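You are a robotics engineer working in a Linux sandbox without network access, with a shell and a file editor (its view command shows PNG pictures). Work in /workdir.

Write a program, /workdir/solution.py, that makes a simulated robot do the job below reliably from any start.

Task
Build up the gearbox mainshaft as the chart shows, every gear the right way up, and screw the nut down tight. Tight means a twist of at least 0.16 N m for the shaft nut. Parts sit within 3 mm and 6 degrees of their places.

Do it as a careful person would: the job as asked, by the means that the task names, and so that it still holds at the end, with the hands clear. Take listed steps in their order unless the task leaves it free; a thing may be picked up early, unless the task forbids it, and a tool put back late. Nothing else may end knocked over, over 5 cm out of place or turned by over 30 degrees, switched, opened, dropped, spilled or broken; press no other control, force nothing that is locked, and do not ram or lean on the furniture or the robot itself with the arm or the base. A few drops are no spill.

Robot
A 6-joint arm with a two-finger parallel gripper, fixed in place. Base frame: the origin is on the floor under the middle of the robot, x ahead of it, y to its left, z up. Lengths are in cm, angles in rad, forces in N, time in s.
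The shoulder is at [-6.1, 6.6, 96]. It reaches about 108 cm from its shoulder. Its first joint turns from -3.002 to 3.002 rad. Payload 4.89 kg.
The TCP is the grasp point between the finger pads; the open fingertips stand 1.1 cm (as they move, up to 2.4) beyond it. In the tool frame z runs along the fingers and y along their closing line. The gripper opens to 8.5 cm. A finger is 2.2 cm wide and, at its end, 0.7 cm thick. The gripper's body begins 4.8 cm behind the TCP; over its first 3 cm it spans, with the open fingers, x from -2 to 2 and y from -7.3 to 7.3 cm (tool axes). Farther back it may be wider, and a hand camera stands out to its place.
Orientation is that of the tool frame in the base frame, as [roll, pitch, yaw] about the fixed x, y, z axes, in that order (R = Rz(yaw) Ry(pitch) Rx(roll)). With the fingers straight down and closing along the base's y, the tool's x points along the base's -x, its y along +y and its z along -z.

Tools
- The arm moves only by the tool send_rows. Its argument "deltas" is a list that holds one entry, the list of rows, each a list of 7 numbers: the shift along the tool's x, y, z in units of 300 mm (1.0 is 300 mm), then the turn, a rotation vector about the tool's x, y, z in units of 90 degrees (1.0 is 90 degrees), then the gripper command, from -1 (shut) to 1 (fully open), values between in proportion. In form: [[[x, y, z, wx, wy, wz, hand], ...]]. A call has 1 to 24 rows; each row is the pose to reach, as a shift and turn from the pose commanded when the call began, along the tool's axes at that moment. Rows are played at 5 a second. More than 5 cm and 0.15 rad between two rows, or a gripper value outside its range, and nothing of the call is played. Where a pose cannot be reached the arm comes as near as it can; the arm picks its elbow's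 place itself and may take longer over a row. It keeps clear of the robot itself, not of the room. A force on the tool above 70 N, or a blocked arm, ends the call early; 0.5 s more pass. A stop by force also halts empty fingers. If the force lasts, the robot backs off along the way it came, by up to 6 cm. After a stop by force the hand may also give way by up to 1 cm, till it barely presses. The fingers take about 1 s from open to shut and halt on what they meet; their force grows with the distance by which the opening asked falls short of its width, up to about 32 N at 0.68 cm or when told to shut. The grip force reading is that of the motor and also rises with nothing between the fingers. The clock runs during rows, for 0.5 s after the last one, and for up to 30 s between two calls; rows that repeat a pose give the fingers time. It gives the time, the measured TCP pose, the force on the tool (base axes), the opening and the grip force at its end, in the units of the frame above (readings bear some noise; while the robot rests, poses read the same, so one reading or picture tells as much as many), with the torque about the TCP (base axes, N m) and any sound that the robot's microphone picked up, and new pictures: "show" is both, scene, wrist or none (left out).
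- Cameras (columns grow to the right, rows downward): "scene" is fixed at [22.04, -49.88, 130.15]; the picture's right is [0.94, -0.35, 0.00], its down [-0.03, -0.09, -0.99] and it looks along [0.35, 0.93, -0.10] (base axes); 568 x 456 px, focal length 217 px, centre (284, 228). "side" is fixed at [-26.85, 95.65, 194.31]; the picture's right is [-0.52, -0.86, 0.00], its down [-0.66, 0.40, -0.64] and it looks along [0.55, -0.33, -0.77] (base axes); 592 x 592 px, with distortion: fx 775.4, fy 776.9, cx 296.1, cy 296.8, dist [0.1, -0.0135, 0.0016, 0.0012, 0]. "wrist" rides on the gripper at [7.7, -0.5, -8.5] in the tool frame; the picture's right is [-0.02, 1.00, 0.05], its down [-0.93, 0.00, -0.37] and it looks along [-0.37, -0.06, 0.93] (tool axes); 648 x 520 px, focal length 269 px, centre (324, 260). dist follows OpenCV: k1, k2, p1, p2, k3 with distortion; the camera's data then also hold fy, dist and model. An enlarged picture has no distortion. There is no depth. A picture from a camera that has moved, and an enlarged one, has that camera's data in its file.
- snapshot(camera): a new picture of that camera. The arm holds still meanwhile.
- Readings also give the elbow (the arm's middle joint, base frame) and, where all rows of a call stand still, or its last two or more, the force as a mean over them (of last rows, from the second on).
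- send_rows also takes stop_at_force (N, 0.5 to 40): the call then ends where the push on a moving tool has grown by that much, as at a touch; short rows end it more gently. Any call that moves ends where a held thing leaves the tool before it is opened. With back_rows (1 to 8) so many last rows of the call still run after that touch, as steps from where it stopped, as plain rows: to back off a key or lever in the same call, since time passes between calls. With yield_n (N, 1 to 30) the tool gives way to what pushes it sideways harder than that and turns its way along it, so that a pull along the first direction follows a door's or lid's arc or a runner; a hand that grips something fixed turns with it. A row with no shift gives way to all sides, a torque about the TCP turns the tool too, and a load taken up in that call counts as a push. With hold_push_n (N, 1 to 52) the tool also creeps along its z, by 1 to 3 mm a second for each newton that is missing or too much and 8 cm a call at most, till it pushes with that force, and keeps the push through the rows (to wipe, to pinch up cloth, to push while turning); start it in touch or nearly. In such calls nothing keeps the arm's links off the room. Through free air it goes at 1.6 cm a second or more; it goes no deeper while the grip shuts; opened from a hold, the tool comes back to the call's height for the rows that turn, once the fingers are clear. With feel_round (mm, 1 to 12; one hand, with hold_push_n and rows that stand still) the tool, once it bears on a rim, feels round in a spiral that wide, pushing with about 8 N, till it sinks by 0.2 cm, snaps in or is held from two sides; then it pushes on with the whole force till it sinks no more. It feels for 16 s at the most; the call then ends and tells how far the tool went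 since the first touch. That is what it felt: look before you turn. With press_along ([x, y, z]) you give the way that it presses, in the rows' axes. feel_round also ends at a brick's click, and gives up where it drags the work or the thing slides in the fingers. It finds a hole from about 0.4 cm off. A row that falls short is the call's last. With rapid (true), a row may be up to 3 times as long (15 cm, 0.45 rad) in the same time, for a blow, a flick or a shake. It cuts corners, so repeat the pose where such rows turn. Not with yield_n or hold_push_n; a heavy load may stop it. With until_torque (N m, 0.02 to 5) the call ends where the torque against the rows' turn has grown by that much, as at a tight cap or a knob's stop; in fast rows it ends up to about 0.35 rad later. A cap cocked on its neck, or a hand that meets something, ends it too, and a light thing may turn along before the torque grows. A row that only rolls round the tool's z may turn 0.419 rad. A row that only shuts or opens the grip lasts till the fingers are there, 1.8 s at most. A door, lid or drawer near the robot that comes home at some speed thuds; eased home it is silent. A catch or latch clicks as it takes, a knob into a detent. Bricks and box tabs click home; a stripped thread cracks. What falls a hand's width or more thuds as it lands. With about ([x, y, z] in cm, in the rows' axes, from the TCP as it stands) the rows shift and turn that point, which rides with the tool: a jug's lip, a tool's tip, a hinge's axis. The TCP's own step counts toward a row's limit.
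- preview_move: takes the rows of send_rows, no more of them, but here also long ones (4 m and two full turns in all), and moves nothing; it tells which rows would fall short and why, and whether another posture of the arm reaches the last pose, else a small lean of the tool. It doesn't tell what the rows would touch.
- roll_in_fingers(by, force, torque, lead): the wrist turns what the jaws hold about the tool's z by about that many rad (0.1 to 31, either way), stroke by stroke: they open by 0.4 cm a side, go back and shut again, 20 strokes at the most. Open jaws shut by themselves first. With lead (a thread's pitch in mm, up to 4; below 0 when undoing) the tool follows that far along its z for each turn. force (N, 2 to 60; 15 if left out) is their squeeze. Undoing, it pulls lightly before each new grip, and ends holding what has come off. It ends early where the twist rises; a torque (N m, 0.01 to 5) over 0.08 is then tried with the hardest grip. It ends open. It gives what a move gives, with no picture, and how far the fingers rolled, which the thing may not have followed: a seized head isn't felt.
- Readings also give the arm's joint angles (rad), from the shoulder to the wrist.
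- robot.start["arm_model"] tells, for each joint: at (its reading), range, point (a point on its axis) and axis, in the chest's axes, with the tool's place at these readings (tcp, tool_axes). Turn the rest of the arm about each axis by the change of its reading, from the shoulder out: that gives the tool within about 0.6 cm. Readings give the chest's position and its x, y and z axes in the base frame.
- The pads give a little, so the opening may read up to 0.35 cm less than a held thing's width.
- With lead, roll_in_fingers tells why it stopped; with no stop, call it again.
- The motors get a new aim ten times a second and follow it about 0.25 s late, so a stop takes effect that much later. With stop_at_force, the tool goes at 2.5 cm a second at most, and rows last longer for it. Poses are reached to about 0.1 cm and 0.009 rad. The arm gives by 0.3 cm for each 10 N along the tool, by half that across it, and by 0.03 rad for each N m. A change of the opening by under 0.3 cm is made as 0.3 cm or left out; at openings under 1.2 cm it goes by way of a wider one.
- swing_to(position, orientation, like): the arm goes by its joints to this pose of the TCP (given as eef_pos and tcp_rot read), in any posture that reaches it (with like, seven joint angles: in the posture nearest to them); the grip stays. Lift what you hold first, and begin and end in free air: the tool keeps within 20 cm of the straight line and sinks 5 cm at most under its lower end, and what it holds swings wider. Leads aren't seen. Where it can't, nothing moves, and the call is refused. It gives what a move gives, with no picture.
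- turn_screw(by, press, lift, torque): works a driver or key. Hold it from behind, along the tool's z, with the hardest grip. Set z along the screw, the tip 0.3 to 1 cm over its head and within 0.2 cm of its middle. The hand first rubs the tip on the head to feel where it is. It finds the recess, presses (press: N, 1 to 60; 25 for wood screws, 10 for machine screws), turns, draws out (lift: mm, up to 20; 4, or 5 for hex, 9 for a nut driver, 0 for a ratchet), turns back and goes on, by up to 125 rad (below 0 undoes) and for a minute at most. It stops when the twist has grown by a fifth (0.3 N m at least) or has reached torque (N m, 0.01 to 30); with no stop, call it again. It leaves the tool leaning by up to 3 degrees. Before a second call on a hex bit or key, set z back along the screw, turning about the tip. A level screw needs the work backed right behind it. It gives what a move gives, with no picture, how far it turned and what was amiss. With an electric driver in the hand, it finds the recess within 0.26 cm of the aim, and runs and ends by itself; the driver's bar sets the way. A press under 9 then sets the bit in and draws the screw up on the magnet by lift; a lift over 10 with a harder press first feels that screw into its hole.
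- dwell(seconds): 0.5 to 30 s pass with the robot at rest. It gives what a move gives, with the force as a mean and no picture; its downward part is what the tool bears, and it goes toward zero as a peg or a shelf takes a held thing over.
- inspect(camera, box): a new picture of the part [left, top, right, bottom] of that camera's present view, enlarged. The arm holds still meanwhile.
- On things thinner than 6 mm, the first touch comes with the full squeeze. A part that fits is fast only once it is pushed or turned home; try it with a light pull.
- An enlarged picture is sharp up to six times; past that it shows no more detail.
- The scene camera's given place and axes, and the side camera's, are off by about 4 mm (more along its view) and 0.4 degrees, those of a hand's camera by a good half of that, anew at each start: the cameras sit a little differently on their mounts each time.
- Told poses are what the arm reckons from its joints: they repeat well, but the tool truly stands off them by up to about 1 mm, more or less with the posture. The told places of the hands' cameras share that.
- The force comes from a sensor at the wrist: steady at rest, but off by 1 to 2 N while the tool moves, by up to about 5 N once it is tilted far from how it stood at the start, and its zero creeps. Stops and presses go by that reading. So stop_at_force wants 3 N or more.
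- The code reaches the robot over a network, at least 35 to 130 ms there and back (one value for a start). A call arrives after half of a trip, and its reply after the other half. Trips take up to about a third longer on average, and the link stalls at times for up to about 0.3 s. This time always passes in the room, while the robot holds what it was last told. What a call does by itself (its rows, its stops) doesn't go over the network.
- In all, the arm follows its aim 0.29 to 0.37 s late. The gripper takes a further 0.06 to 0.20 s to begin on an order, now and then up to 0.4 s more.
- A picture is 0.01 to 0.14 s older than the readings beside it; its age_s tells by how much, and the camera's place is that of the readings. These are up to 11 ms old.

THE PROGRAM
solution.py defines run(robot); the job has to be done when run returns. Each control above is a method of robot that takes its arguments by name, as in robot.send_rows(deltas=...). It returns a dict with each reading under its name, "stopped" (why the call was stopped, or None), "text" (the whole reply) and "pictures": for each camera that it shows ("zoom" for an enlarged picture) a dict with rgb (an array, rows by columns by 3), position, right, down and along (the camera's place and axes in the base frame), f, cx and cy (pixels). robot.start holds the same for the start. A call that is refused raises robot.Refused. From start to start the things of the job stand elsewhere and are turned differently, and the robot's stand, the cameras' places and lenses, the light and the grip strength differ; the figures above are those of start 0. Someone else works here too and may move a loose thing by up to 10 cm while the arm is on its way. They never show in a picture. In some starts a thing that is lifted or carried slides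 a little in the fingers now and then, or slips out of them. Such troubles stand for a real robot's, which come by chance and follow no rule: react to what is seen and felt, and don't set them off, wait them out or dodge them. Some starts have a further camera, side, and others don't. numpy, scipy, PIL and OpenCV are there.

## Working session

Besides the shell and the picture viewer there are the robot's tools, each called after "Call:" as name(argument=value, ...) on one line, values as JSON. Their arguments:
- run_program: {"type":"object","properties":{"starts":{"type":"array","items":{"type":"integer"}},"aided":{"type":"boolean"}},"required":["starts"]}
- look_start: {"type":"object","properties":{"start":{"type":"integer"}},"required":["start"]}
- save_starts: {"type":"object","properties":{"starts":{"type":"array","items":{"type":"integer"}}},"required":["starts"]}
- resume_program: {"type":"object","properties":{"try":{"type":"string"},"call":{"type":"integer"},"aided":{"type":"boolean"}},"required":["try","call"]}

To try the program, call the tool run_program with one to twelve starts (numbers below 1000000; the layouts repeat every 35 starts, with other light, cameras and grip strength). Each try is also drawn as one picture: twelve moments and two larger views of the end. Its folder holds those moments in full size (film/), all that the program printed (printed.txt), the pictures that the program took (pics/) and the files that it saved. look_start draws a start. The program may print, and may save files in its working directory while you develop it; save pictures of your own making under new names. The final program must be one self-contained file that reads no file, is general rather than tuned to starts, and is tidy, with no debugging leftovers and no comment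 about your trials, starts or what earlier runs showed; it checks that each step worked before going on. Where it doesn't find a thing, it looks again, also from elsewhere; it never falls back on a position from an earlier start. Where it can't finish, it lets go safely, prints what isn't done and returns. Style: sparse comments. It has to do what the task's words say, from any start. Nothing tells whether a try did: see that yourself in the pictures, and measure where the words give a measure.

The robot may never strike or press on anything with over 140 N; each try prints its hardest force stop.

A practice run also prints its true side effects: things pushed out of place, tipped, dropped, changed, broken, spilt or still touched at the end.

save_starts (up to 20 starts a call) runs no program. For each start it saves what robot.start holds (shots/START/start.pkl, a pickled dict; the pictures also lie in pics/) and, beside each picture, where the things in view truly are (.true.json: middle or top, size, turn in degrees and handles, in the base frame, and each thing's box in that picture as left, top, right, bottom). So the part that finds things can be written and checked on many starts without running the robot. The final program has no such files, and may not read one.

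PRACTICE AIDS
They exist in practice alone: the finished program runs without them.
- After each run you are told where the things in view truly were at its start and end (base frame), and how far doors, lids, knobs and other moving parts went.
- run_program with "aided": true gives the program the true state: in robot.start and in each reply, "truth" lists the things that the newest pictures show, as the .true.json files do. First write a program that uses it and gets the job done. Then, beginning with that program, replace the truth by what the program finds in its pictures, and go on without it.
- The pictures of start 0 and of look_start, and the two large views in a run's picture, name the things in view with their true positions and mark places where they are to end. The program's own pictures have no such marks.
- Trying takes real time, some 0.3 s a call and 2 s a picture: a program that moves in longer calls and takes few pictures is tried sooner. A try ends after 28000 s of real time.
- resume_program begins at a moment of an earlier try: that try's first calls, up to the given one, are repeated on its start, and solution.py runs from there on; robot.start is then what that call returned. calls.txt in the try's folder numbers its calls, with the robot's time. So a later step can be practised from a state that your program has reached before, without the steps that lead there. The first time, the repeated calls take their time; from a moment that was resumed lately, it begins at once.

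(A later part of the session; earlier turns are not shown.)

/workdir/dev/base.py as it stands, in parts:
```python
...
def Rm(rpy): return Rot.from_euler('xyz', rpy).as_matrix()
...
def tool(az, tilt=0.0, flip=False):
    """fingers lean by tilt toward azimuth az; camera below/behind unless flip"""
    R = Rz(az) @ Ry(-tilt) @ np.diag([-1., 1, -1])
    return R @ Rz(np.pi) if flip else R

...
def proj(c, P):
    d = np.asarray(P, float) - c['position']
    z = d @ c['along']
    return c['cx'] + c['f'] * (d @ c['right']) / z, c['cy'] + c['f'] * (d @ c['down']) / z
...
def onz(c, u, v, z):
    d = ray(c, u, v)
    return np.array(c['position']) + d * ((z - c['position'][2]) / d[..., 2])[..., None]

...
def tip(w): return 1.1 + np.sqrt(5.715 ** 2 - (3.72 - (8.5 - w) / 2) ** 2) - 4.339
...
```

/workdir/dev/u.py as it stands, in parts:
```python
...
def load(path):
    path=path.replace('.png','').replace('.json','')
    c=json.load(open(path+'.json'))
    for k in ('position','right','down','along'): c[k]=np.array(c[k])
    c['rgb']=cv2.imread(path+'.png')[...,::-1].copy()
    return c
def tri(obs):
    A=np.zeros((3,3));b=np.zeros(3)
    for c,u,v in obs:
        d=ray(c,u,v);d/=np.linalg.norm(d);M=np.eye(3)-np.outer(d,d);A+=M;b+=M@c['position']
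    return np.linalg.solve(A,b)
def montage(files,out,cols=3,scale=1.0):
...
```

View /workdir/pics/m.png

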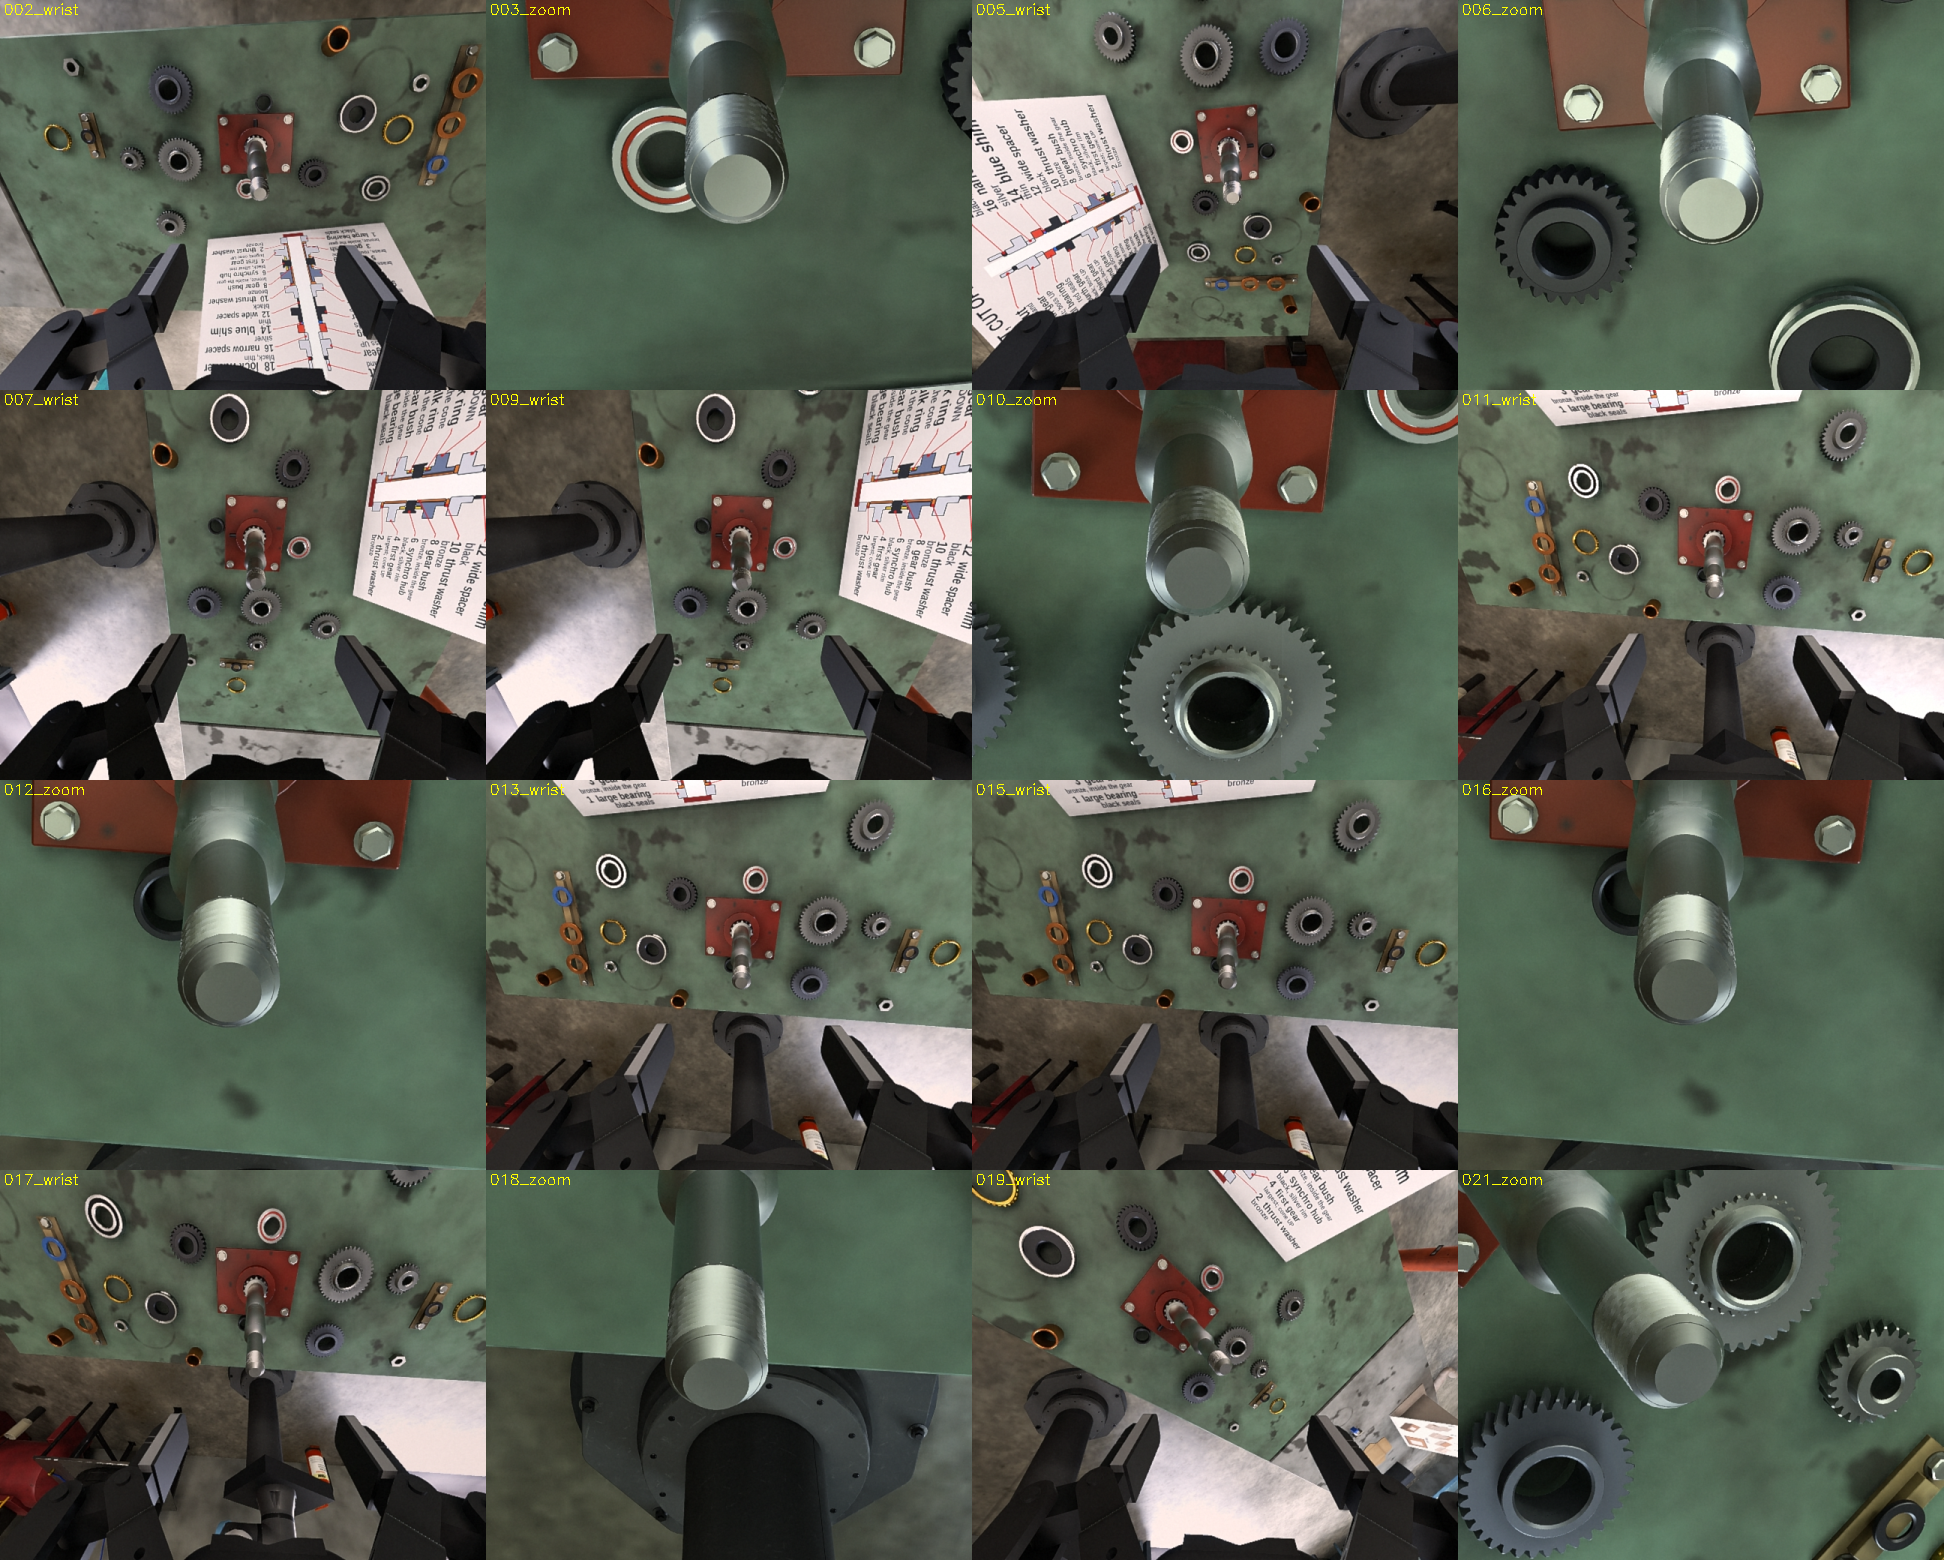

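View /workdir/pics/m2.png

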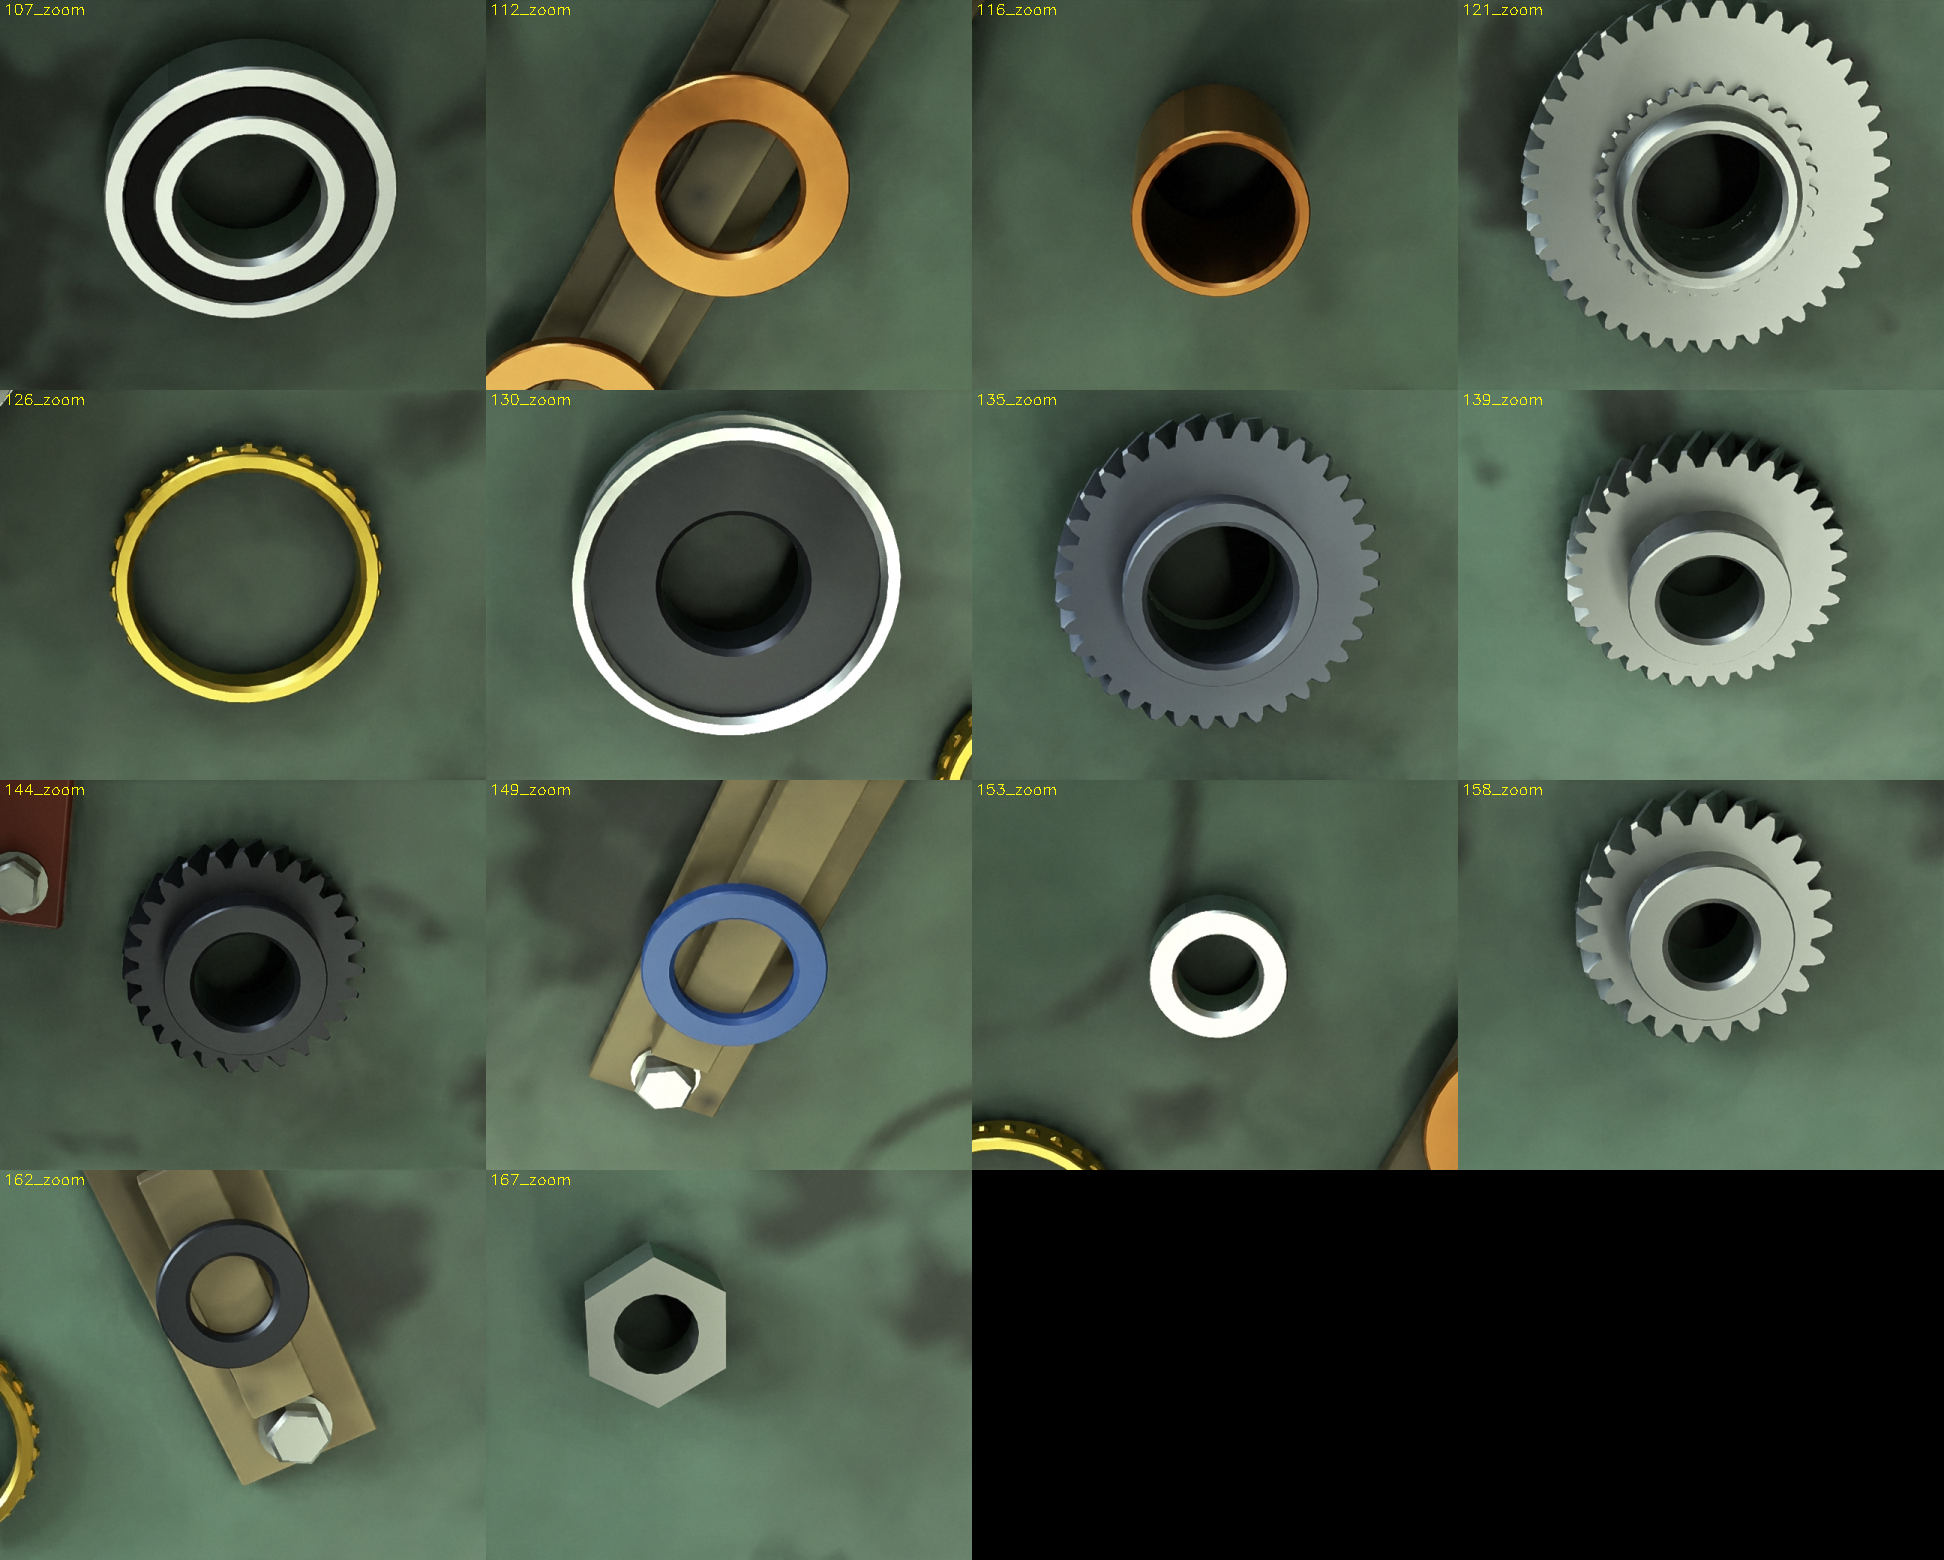

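```bash
cd /workdir; cat > dev/meas.py <<'EOF'
import sys; sys.path.insert(0,'dev')
from u import *
from scipy.optimize import least_squares, minimize
from scipy import ndimage as ndi
R='runs/005_start0/pics/'
def polar(c,C,rs,n=120,g=None):
    a=np.arange(n)*2*np.pi/n
    P=np.array(C)+np.stack([np.outer(rs,np.cos(a)),np.outer(rs,np.sin(a)),np.zeros((len(rs),n))],-1)
    u,v=proj(c,P)
    return cv2.remap(cv2.GaussianBlur(c['rgb'],(0,0),0.8).astype(np.float32),(u-0.5).astype(np.float32),(v-0.5).astype(np.float32),cv2.INTER_LINEAR)
def prof(c,C,rs):
    I=np.sqrt(polar(c,C,rs)+4); G=np.linalg.norm(np.gradient(I,axis=0),axis=-1)
    return np.minimum(G,0.6).mean(1)
def centre(c,C,r0,r1,span=0.5):
    rs=np.arange(r0,r1,0.02); C=np.array(C,float)
    f=lambda d:-np.sum(prof(c,C+[d[0],d[1],0],rs)**3)
    best=min([(f((x,y)),x,y) for x in np.arange(-span,span,0.05) for y in np.arange(-span,span,0.05)])
    d=minimize(f,best[1:],method='Nelder-Mead',options=dict(initial_simplex=np.array(best[1:])+np.array([[0,0],[.03,0],[0,.03]]))).x
    return C+[d[0],d[1],0]
if __name__=='__main__':
  T=73.8
  L=[('107','large bearing',[56.7,78.2,T+1.4],3.1),('112','thrust',[34.2,77.3,75.4],2.6),('116','bush',[27.3,81.5,T+3.4],1.9),('121','first',[73,39.7,T+3.4],2.4),('126','baulk',[45.5,73.6,T+.8],2.8),('130','hub',[47.6,64.7,T+1.8],3.4),('135','second',[61.9,32.8,T+3.4],2.5),('139','third',[89,44,T+2.2],2.3),('144','fourth',[61,65.2,T+2.2],2.3),('149','shim',[46.6,84.7,75.4],2.1),('153','narrow',[37.9,70.9,T+1],1.6),('158','fifth',(1713-1458,943-780,T+2.2),1.8),('162','lock',(232,1294-1170,75.4),1.6),('167','nut',(656-486,1333-1170,T+1.2),1.0)]
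  from scipy.signal import find_peaks
  for f,n,C,r1 in L:
    c=load(R+f+'_zoom')
    if isinstance(C,tuple): C=onz(c,C[0]/.75,C[1]/.75,C[2])
    C2=centre(c,C,0.6,r1)
    rs=np.arange(0.5,r1,0.01);p=prof(c,C2,rs);k,_=find_peaks(p,prominence=0.02)
    print(n,np.round(C,2),(C2-C).round(2),[(round(float(rs[i]),2),round(float(p[i]),2)) for i in k])
  obs=[]
  for f,u,v in (('003',737-486,186),('006',1712-1458,209),('010',1198-972,578-390),('012',228,992-780),('016',1684-1458,990-780),('018',716-486,1382-1170),('021',1688-1458,1368-1170)):
    c=load(R+f+'_zoom'); C=centre(c,onz(c,u/.75,v/.75,101.4),0.3,0.52,0.1); obs.append((c,*proj(c,C)))
    rs=np.arange(0.3,0.9,0.005);p=prof(c,C,rs);k,_=find_peaks(p,prominence=0.02)
    print(f,C.round(2),[(round(float(rs[i]),3),round(float(p[i]),2)) for i in k])
  print(tri(obs))
EOF
python3 dev/meas.py
```

```text
large bearing [56.7 78.2 75.2] [-0.22 -0.18  0.  ] [(0.62, 0.14), (1.37, 0.29), (1.54, 0.57), (1.89, 0.6), (2.48, 0.59), (2.87, 0.58)]
thrust [34.2 77.3 75.4] [-0.07 -0.21  0.  ] [(1.22, 0.14), (1.41, 0.45), (1.53, 0.57), (2.35, 0.58), (2.38, 0.59)]
bush [27.3 81.5 77.2] [-0.08 -0.25  0.  ] [(1.41, 0.56), (1.5, 0.55), (1.66, 0.58), (1.69, 0.6)]
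first [73.  39.7 77.2] [-0.26 -0.13  0.  ] [(0.81, 0.12), (1.27, 0.08), (1.7, 0.55), (1.84, 0.54), (2.03, 0.5), (2.14, 0.27), (2.32, 0.18)]
baulk [45.5 73.6 74.6] [-0.09 -0.18  0.  ] [(1.99, 0.17), (2.28, 0.55), (2.39, 0.54), (2.64, 0.58)]
hub [47.6 64.7 75.6] [-0.19 -0.25  0.  ] [(0.96, 0.13), (1.37, 0.29), (1.42, 0.27), (1.52, 0.58), (2.8, 0.42), (2.86, 0.46), (3.09, 0.23), (3.18, 0.28), (3.29, 0.31)]
second [61.9 32.8 77.2] [-0.18 -0.17  0.  ] [(0.73, 0.13), (1.36, 0.1), (1.7, 0.51), (1.84, 0.53), (2.25, 0.45), (2.3, 0.44), (2.45, 0.1)]
third [89. 44. 76.] [-0.34 -0.09  0.  ] [(1.2, 0.6), (1.28, 0.3), (1.95, 0.35)]
fourth [61.  65.2 76. ] [-0.18 -0.21  0.  ] [(1.18, 0.28), (1.35, 0.57), (1.95, 0.52), (1.99, 0.44)]
shim [46.6 84.7 75.4] [-0.17 -0.17  0.  ] [(0.57, 0.12), (0.8, 0.15), (1.03, 0.21), (1.17, 0.32), (1.25, 0.27), (1.32, 0.55), (1.86, 0.54)]
narrow [37.9 70.9 74.8] [-0.14 -0.2   0.  ] [(0.81, 0.38), (0.93, 0.55), (1.39, 0.59)]
fifth [78.41 30.3  76.  ] [ 0.05 -0.01  0.  ] [(0.8, 0.4), (0.95, 0.59), (1.55, 0.58), (1.6, 0.56)]
lock [78.37 20.92 75.4 ] [0.06 0.02 0.  ] [(0.68, 0.2), (0.75, 0.29), (0.82, 0.52), (0.93, 0.34), (1.49, 0.54)]
nut [67.67 14.85 75.  ] [0.04 0.   0.  ] [(0.73, 0.13), (0.83, 0.6)]
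003 [ 62.3   51.46 101.4 ] [(0.515, 0.47), (0.64, 0.23), (0.815, 0.19)]
006 [ 62.28  51.59 101.4 ] [(0.515, 0.53), (0.61, 0.22), (0.635, 0.22), (0.805, 0.15)]
010 [ 62.18  51.46 101.4 ] [(0.51, 0.39), (0.69, 0.17), (0.81, 0.2)]
012 [ 62.15  51.54 101.4 ] [(0.515, 0.45), (0.63, 0.16), (0.825, 0.12)]
016 [ 62.16  51.56 101.4 ] [(0.515, 0.45), (0.63, 0.15), (0.825, 0.12), (0.85, 0.1)]
018 [ 62.11  51.49 101.4 ] [(0.515, 0.49), (0.695, 0.12)]
021 [ 62.25  51.5  101.4 ] [(0.51, 0.39)]
[ 62.21566016  51.53215759 101.48399257]
```

```bash
cd /workdir; cat > dev/ov.py <<'EOF'
import sys; sys.path.insert(0,'dev')
from u import *
import itertools
R='runs/004_start0/pics/'
side=load(R+'013_side'); d=side['along']; a2=np.arctan2(d[1],d[0])
def box(lo,hi,M=np.eye(3),o=np.zeros(3)):
    V=np.array(list(itertools.product(*zip(lo,hi))),float)
    E=[(i,j) for i in range(8) for j in range(i) if bin(i^j).count('1')==1]
    V=V@M.T+o
    return [(V[i],V[j]) for i,j in E]
def cyl(r,z):
    a=np.linspace(0,2*np.pi,25);P=np.c_[r*np.cos(a),r*np.sin(a),0*a+z];return list(zip(P[:-1],P[1:]))
CM=np.array([[-0.02,1,0.05],[-0.93,0,-0.37],[-0.37,-0.06,0.93]]).T
ims=[]
for f,yaw,w in (('016',a2+np.pi/2,8.5),('017',a2+np.pi/2,8.5),('021',a2+np.pi/2,3.38),('023',a2+.3,3.38),('024',a2+.3,3.38),('020',a2+np.pi/2,3.38)):
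    c=load(R+f+'_zoom'); Rt=tool(yaw); p=np.array([45,45,105.])
    E=box([-5.6,-2.5,-11.8],[-3.6,2.5,-7.6])+box([-1.2,-1.2,-2.5],[1.2,1.2,-0.1],CM,np.array([7.7,-.5,-8.5]))+cyl(3.75,-9)+cyl(3.75,-14.2)
    for s in (-1,1): E+=box([-1.1,s*w/2,tip(w)-3.75],[1.1,s*(w/2+.7),tip(w)])
    im=cv2.resize(np.uint8(255*(c['rgb'][...,::-1]/255)**0.55),None,fx=2,fy=2,interpolation=cv2.INTER_CUBIC)
    for a,b in E:
        cv2.line(im,tuple(int(2*x) for x in proj(c,p+Rt@a)),tuple(int(2*x) for x in proj(c,p+Rt@b)),(0,0,255),1)
    ims.append(im[100:850,250:950])
montage(ims,'pics/m.png',3)
EOF
python3 dev/ov.py
```

```text
(no output)
```

View /workdir/pics/m.png

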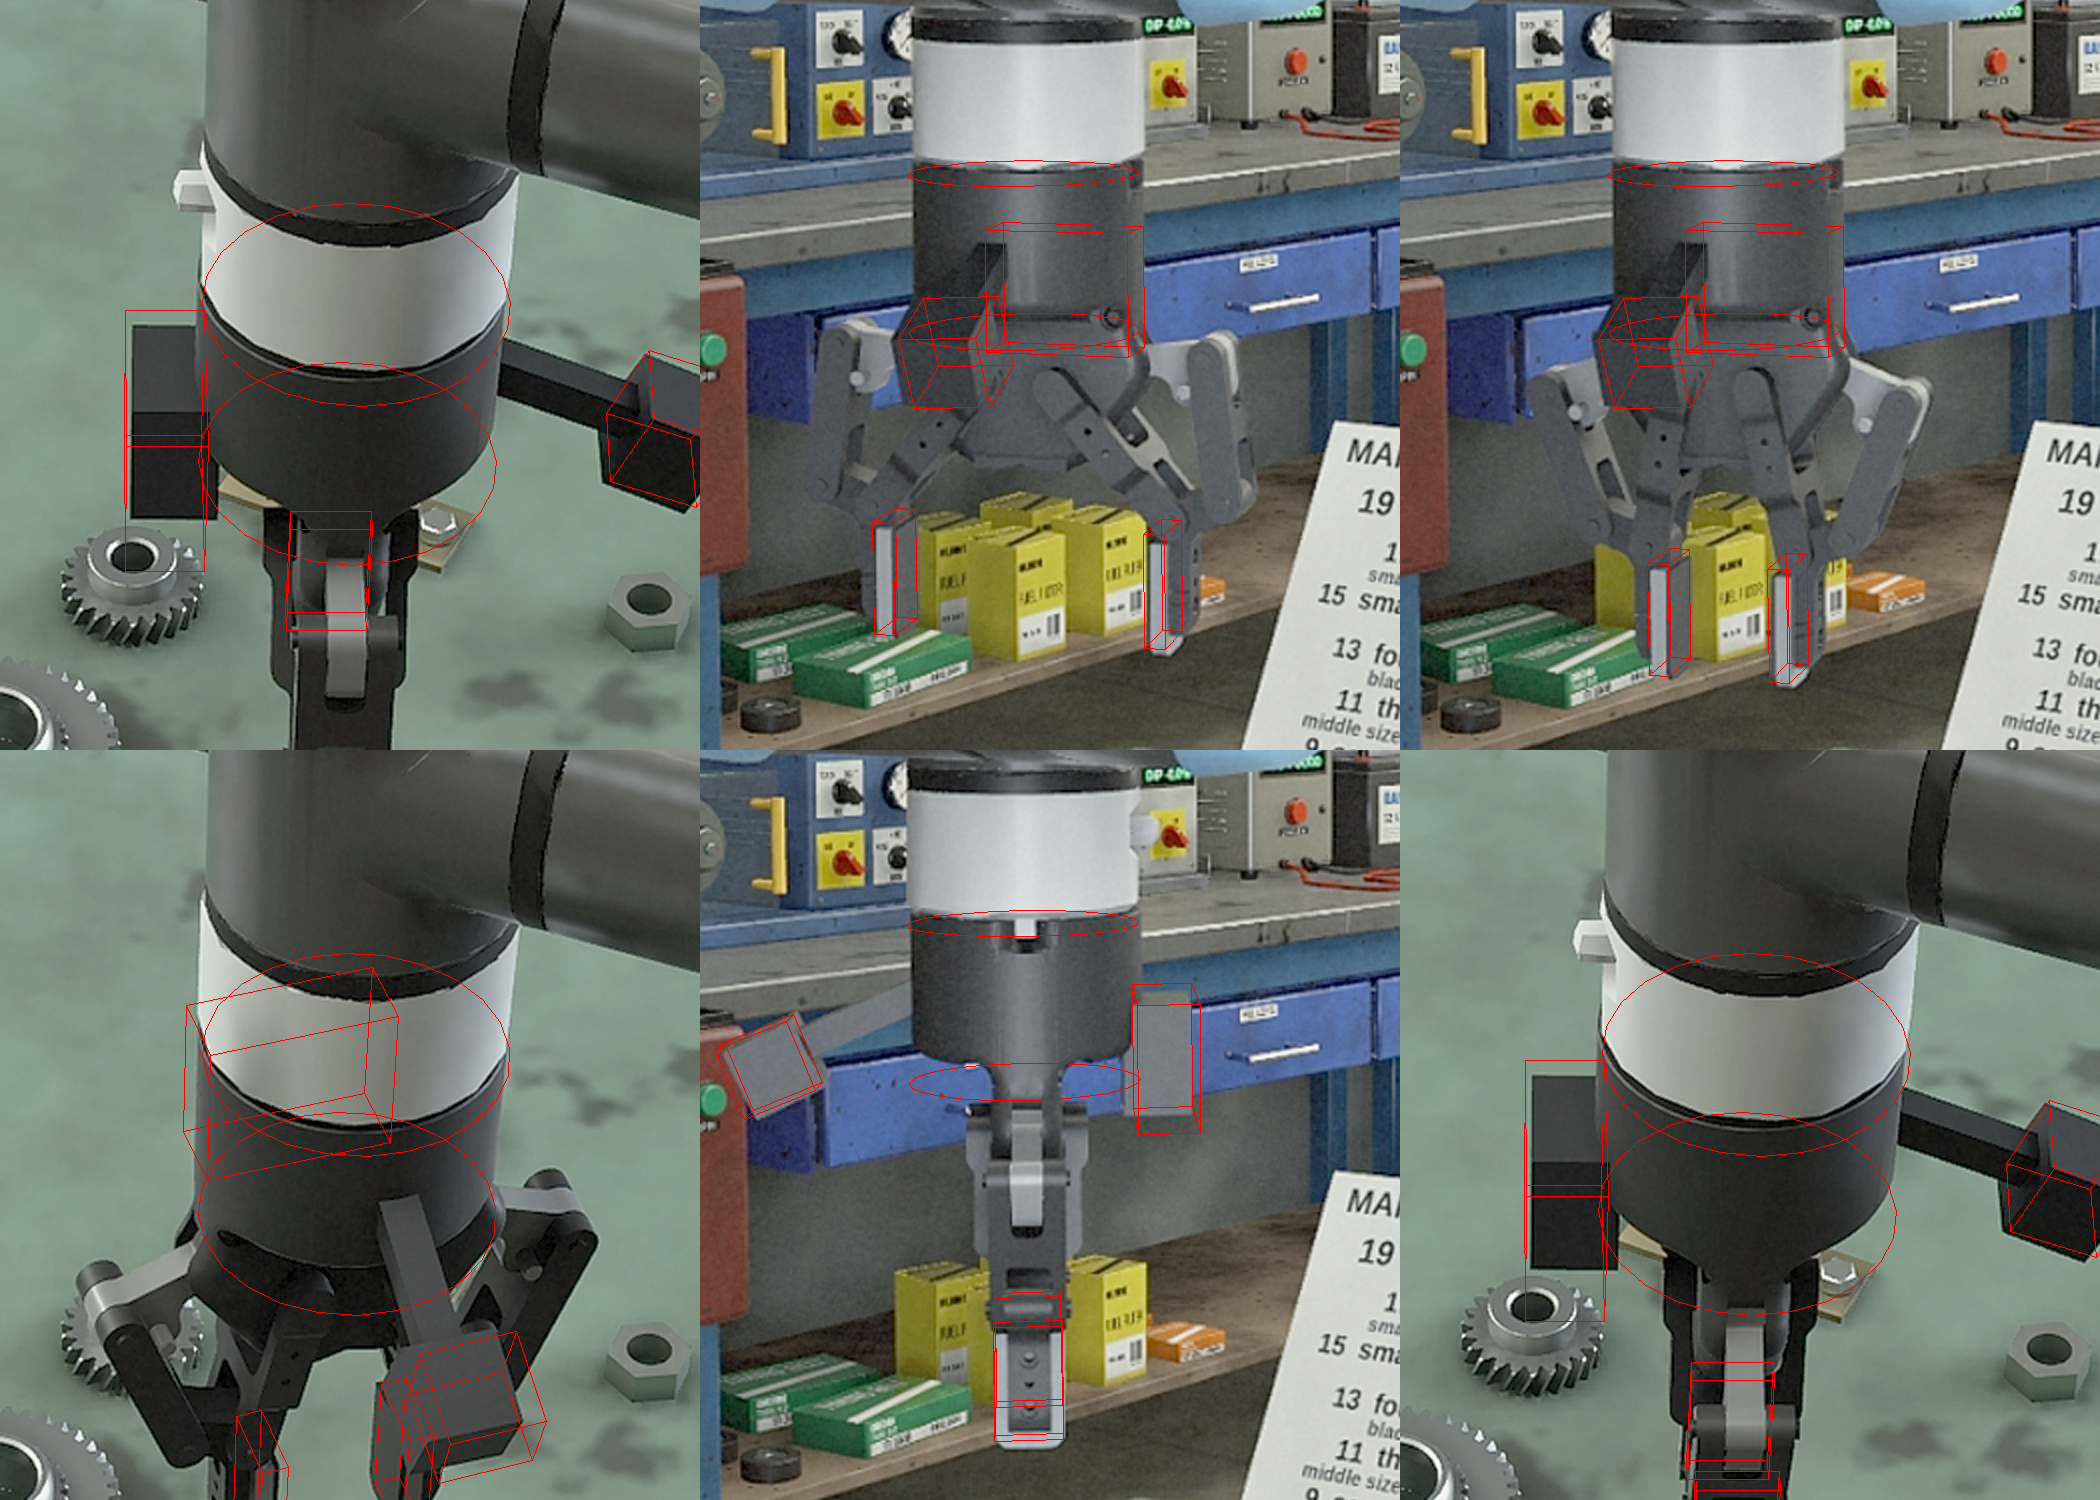

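```bash
cd /workdir; python3 - <<'EOF'
import sys; sys.path.insert(0,'dev')
from u import *
import pickle
L=[]
for s in range(35):
    d=pickle.load(open(f'shots/{s}/start.pkl','rb')); c=d['pictures']['wrist']; R=Rm(d['tcp_rot'])
    L.append(np.r_[R.T@(c['position']-d['eef_pos']),R.T@c['along'],R.T@c['right'],c['f']])
L=np.array(L);np.set_printoptions(precision=2,suppress=True,linewidth=200);print(L.min(0),L.max(0),L.mean(0),sep='\n')
ims=[]
for s in range(35):
    d=pickle.load(open(f'shots/{s}/start.pkl','rb')); c=d['pictures']['scene']
    u,v=proj(c,np.array(d['eef_pos'])+[0,0,7]); z=(np.array(d['eef_pos'])-c['position'])@c['along']; h=int(14/z*c['f'])
    im=cv2.getRectSubPix(c['rgb'][...,::-1].copy(),(2*h,2*h),(u,v)); ims.append(cv2.resize(np.uint8(255*(im/255)**.6),(220,220),interpolation=cv2.INTER_CUBIC))
montage(ims,'pics/m.png',7)
# chart corners, start 0
R='runs/005_start0/pics/'
a=load(R+'002_wrist');b=load(R+'005_wrist');c=load(R+'009_wrist');e=load('runs/004_start0/pics/007_wrist');sc=load('runs/003_start0/pics/005_zoom')
print(onz(a,208/.75,239/.75,73.8),onz(a,385/.75,223/.75,73.8))
print(tri([(e,275,429),(sc,414,85)]),tri([(e,275,278),(sc,374,320)]),onz(sc,419,268,73.8))
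print(onz(sc,99,253,73.8))
EOF
```

```text
[  7.39  -0.56  -8.67  -0.5   -0.07   0.86  -0.09   0.99  -0.08 214.4 ]
[  8.56   0.62  -7.9   -0.35   0.06   0.93   0.09   1.     0.09 272.  ]
[  8.     0.12  -8.34  -0.42   0.     0.9   -0.01   1.    -0.01 242.89]
[88.33 53.62 73.8 ] [61.54 86.94 73.8 ]
[100.42  63.26 100.37] [88.85 53.84 73.26] [102.97  64.61  73.8 ]
[61.94 85.73 73.8 ]
```

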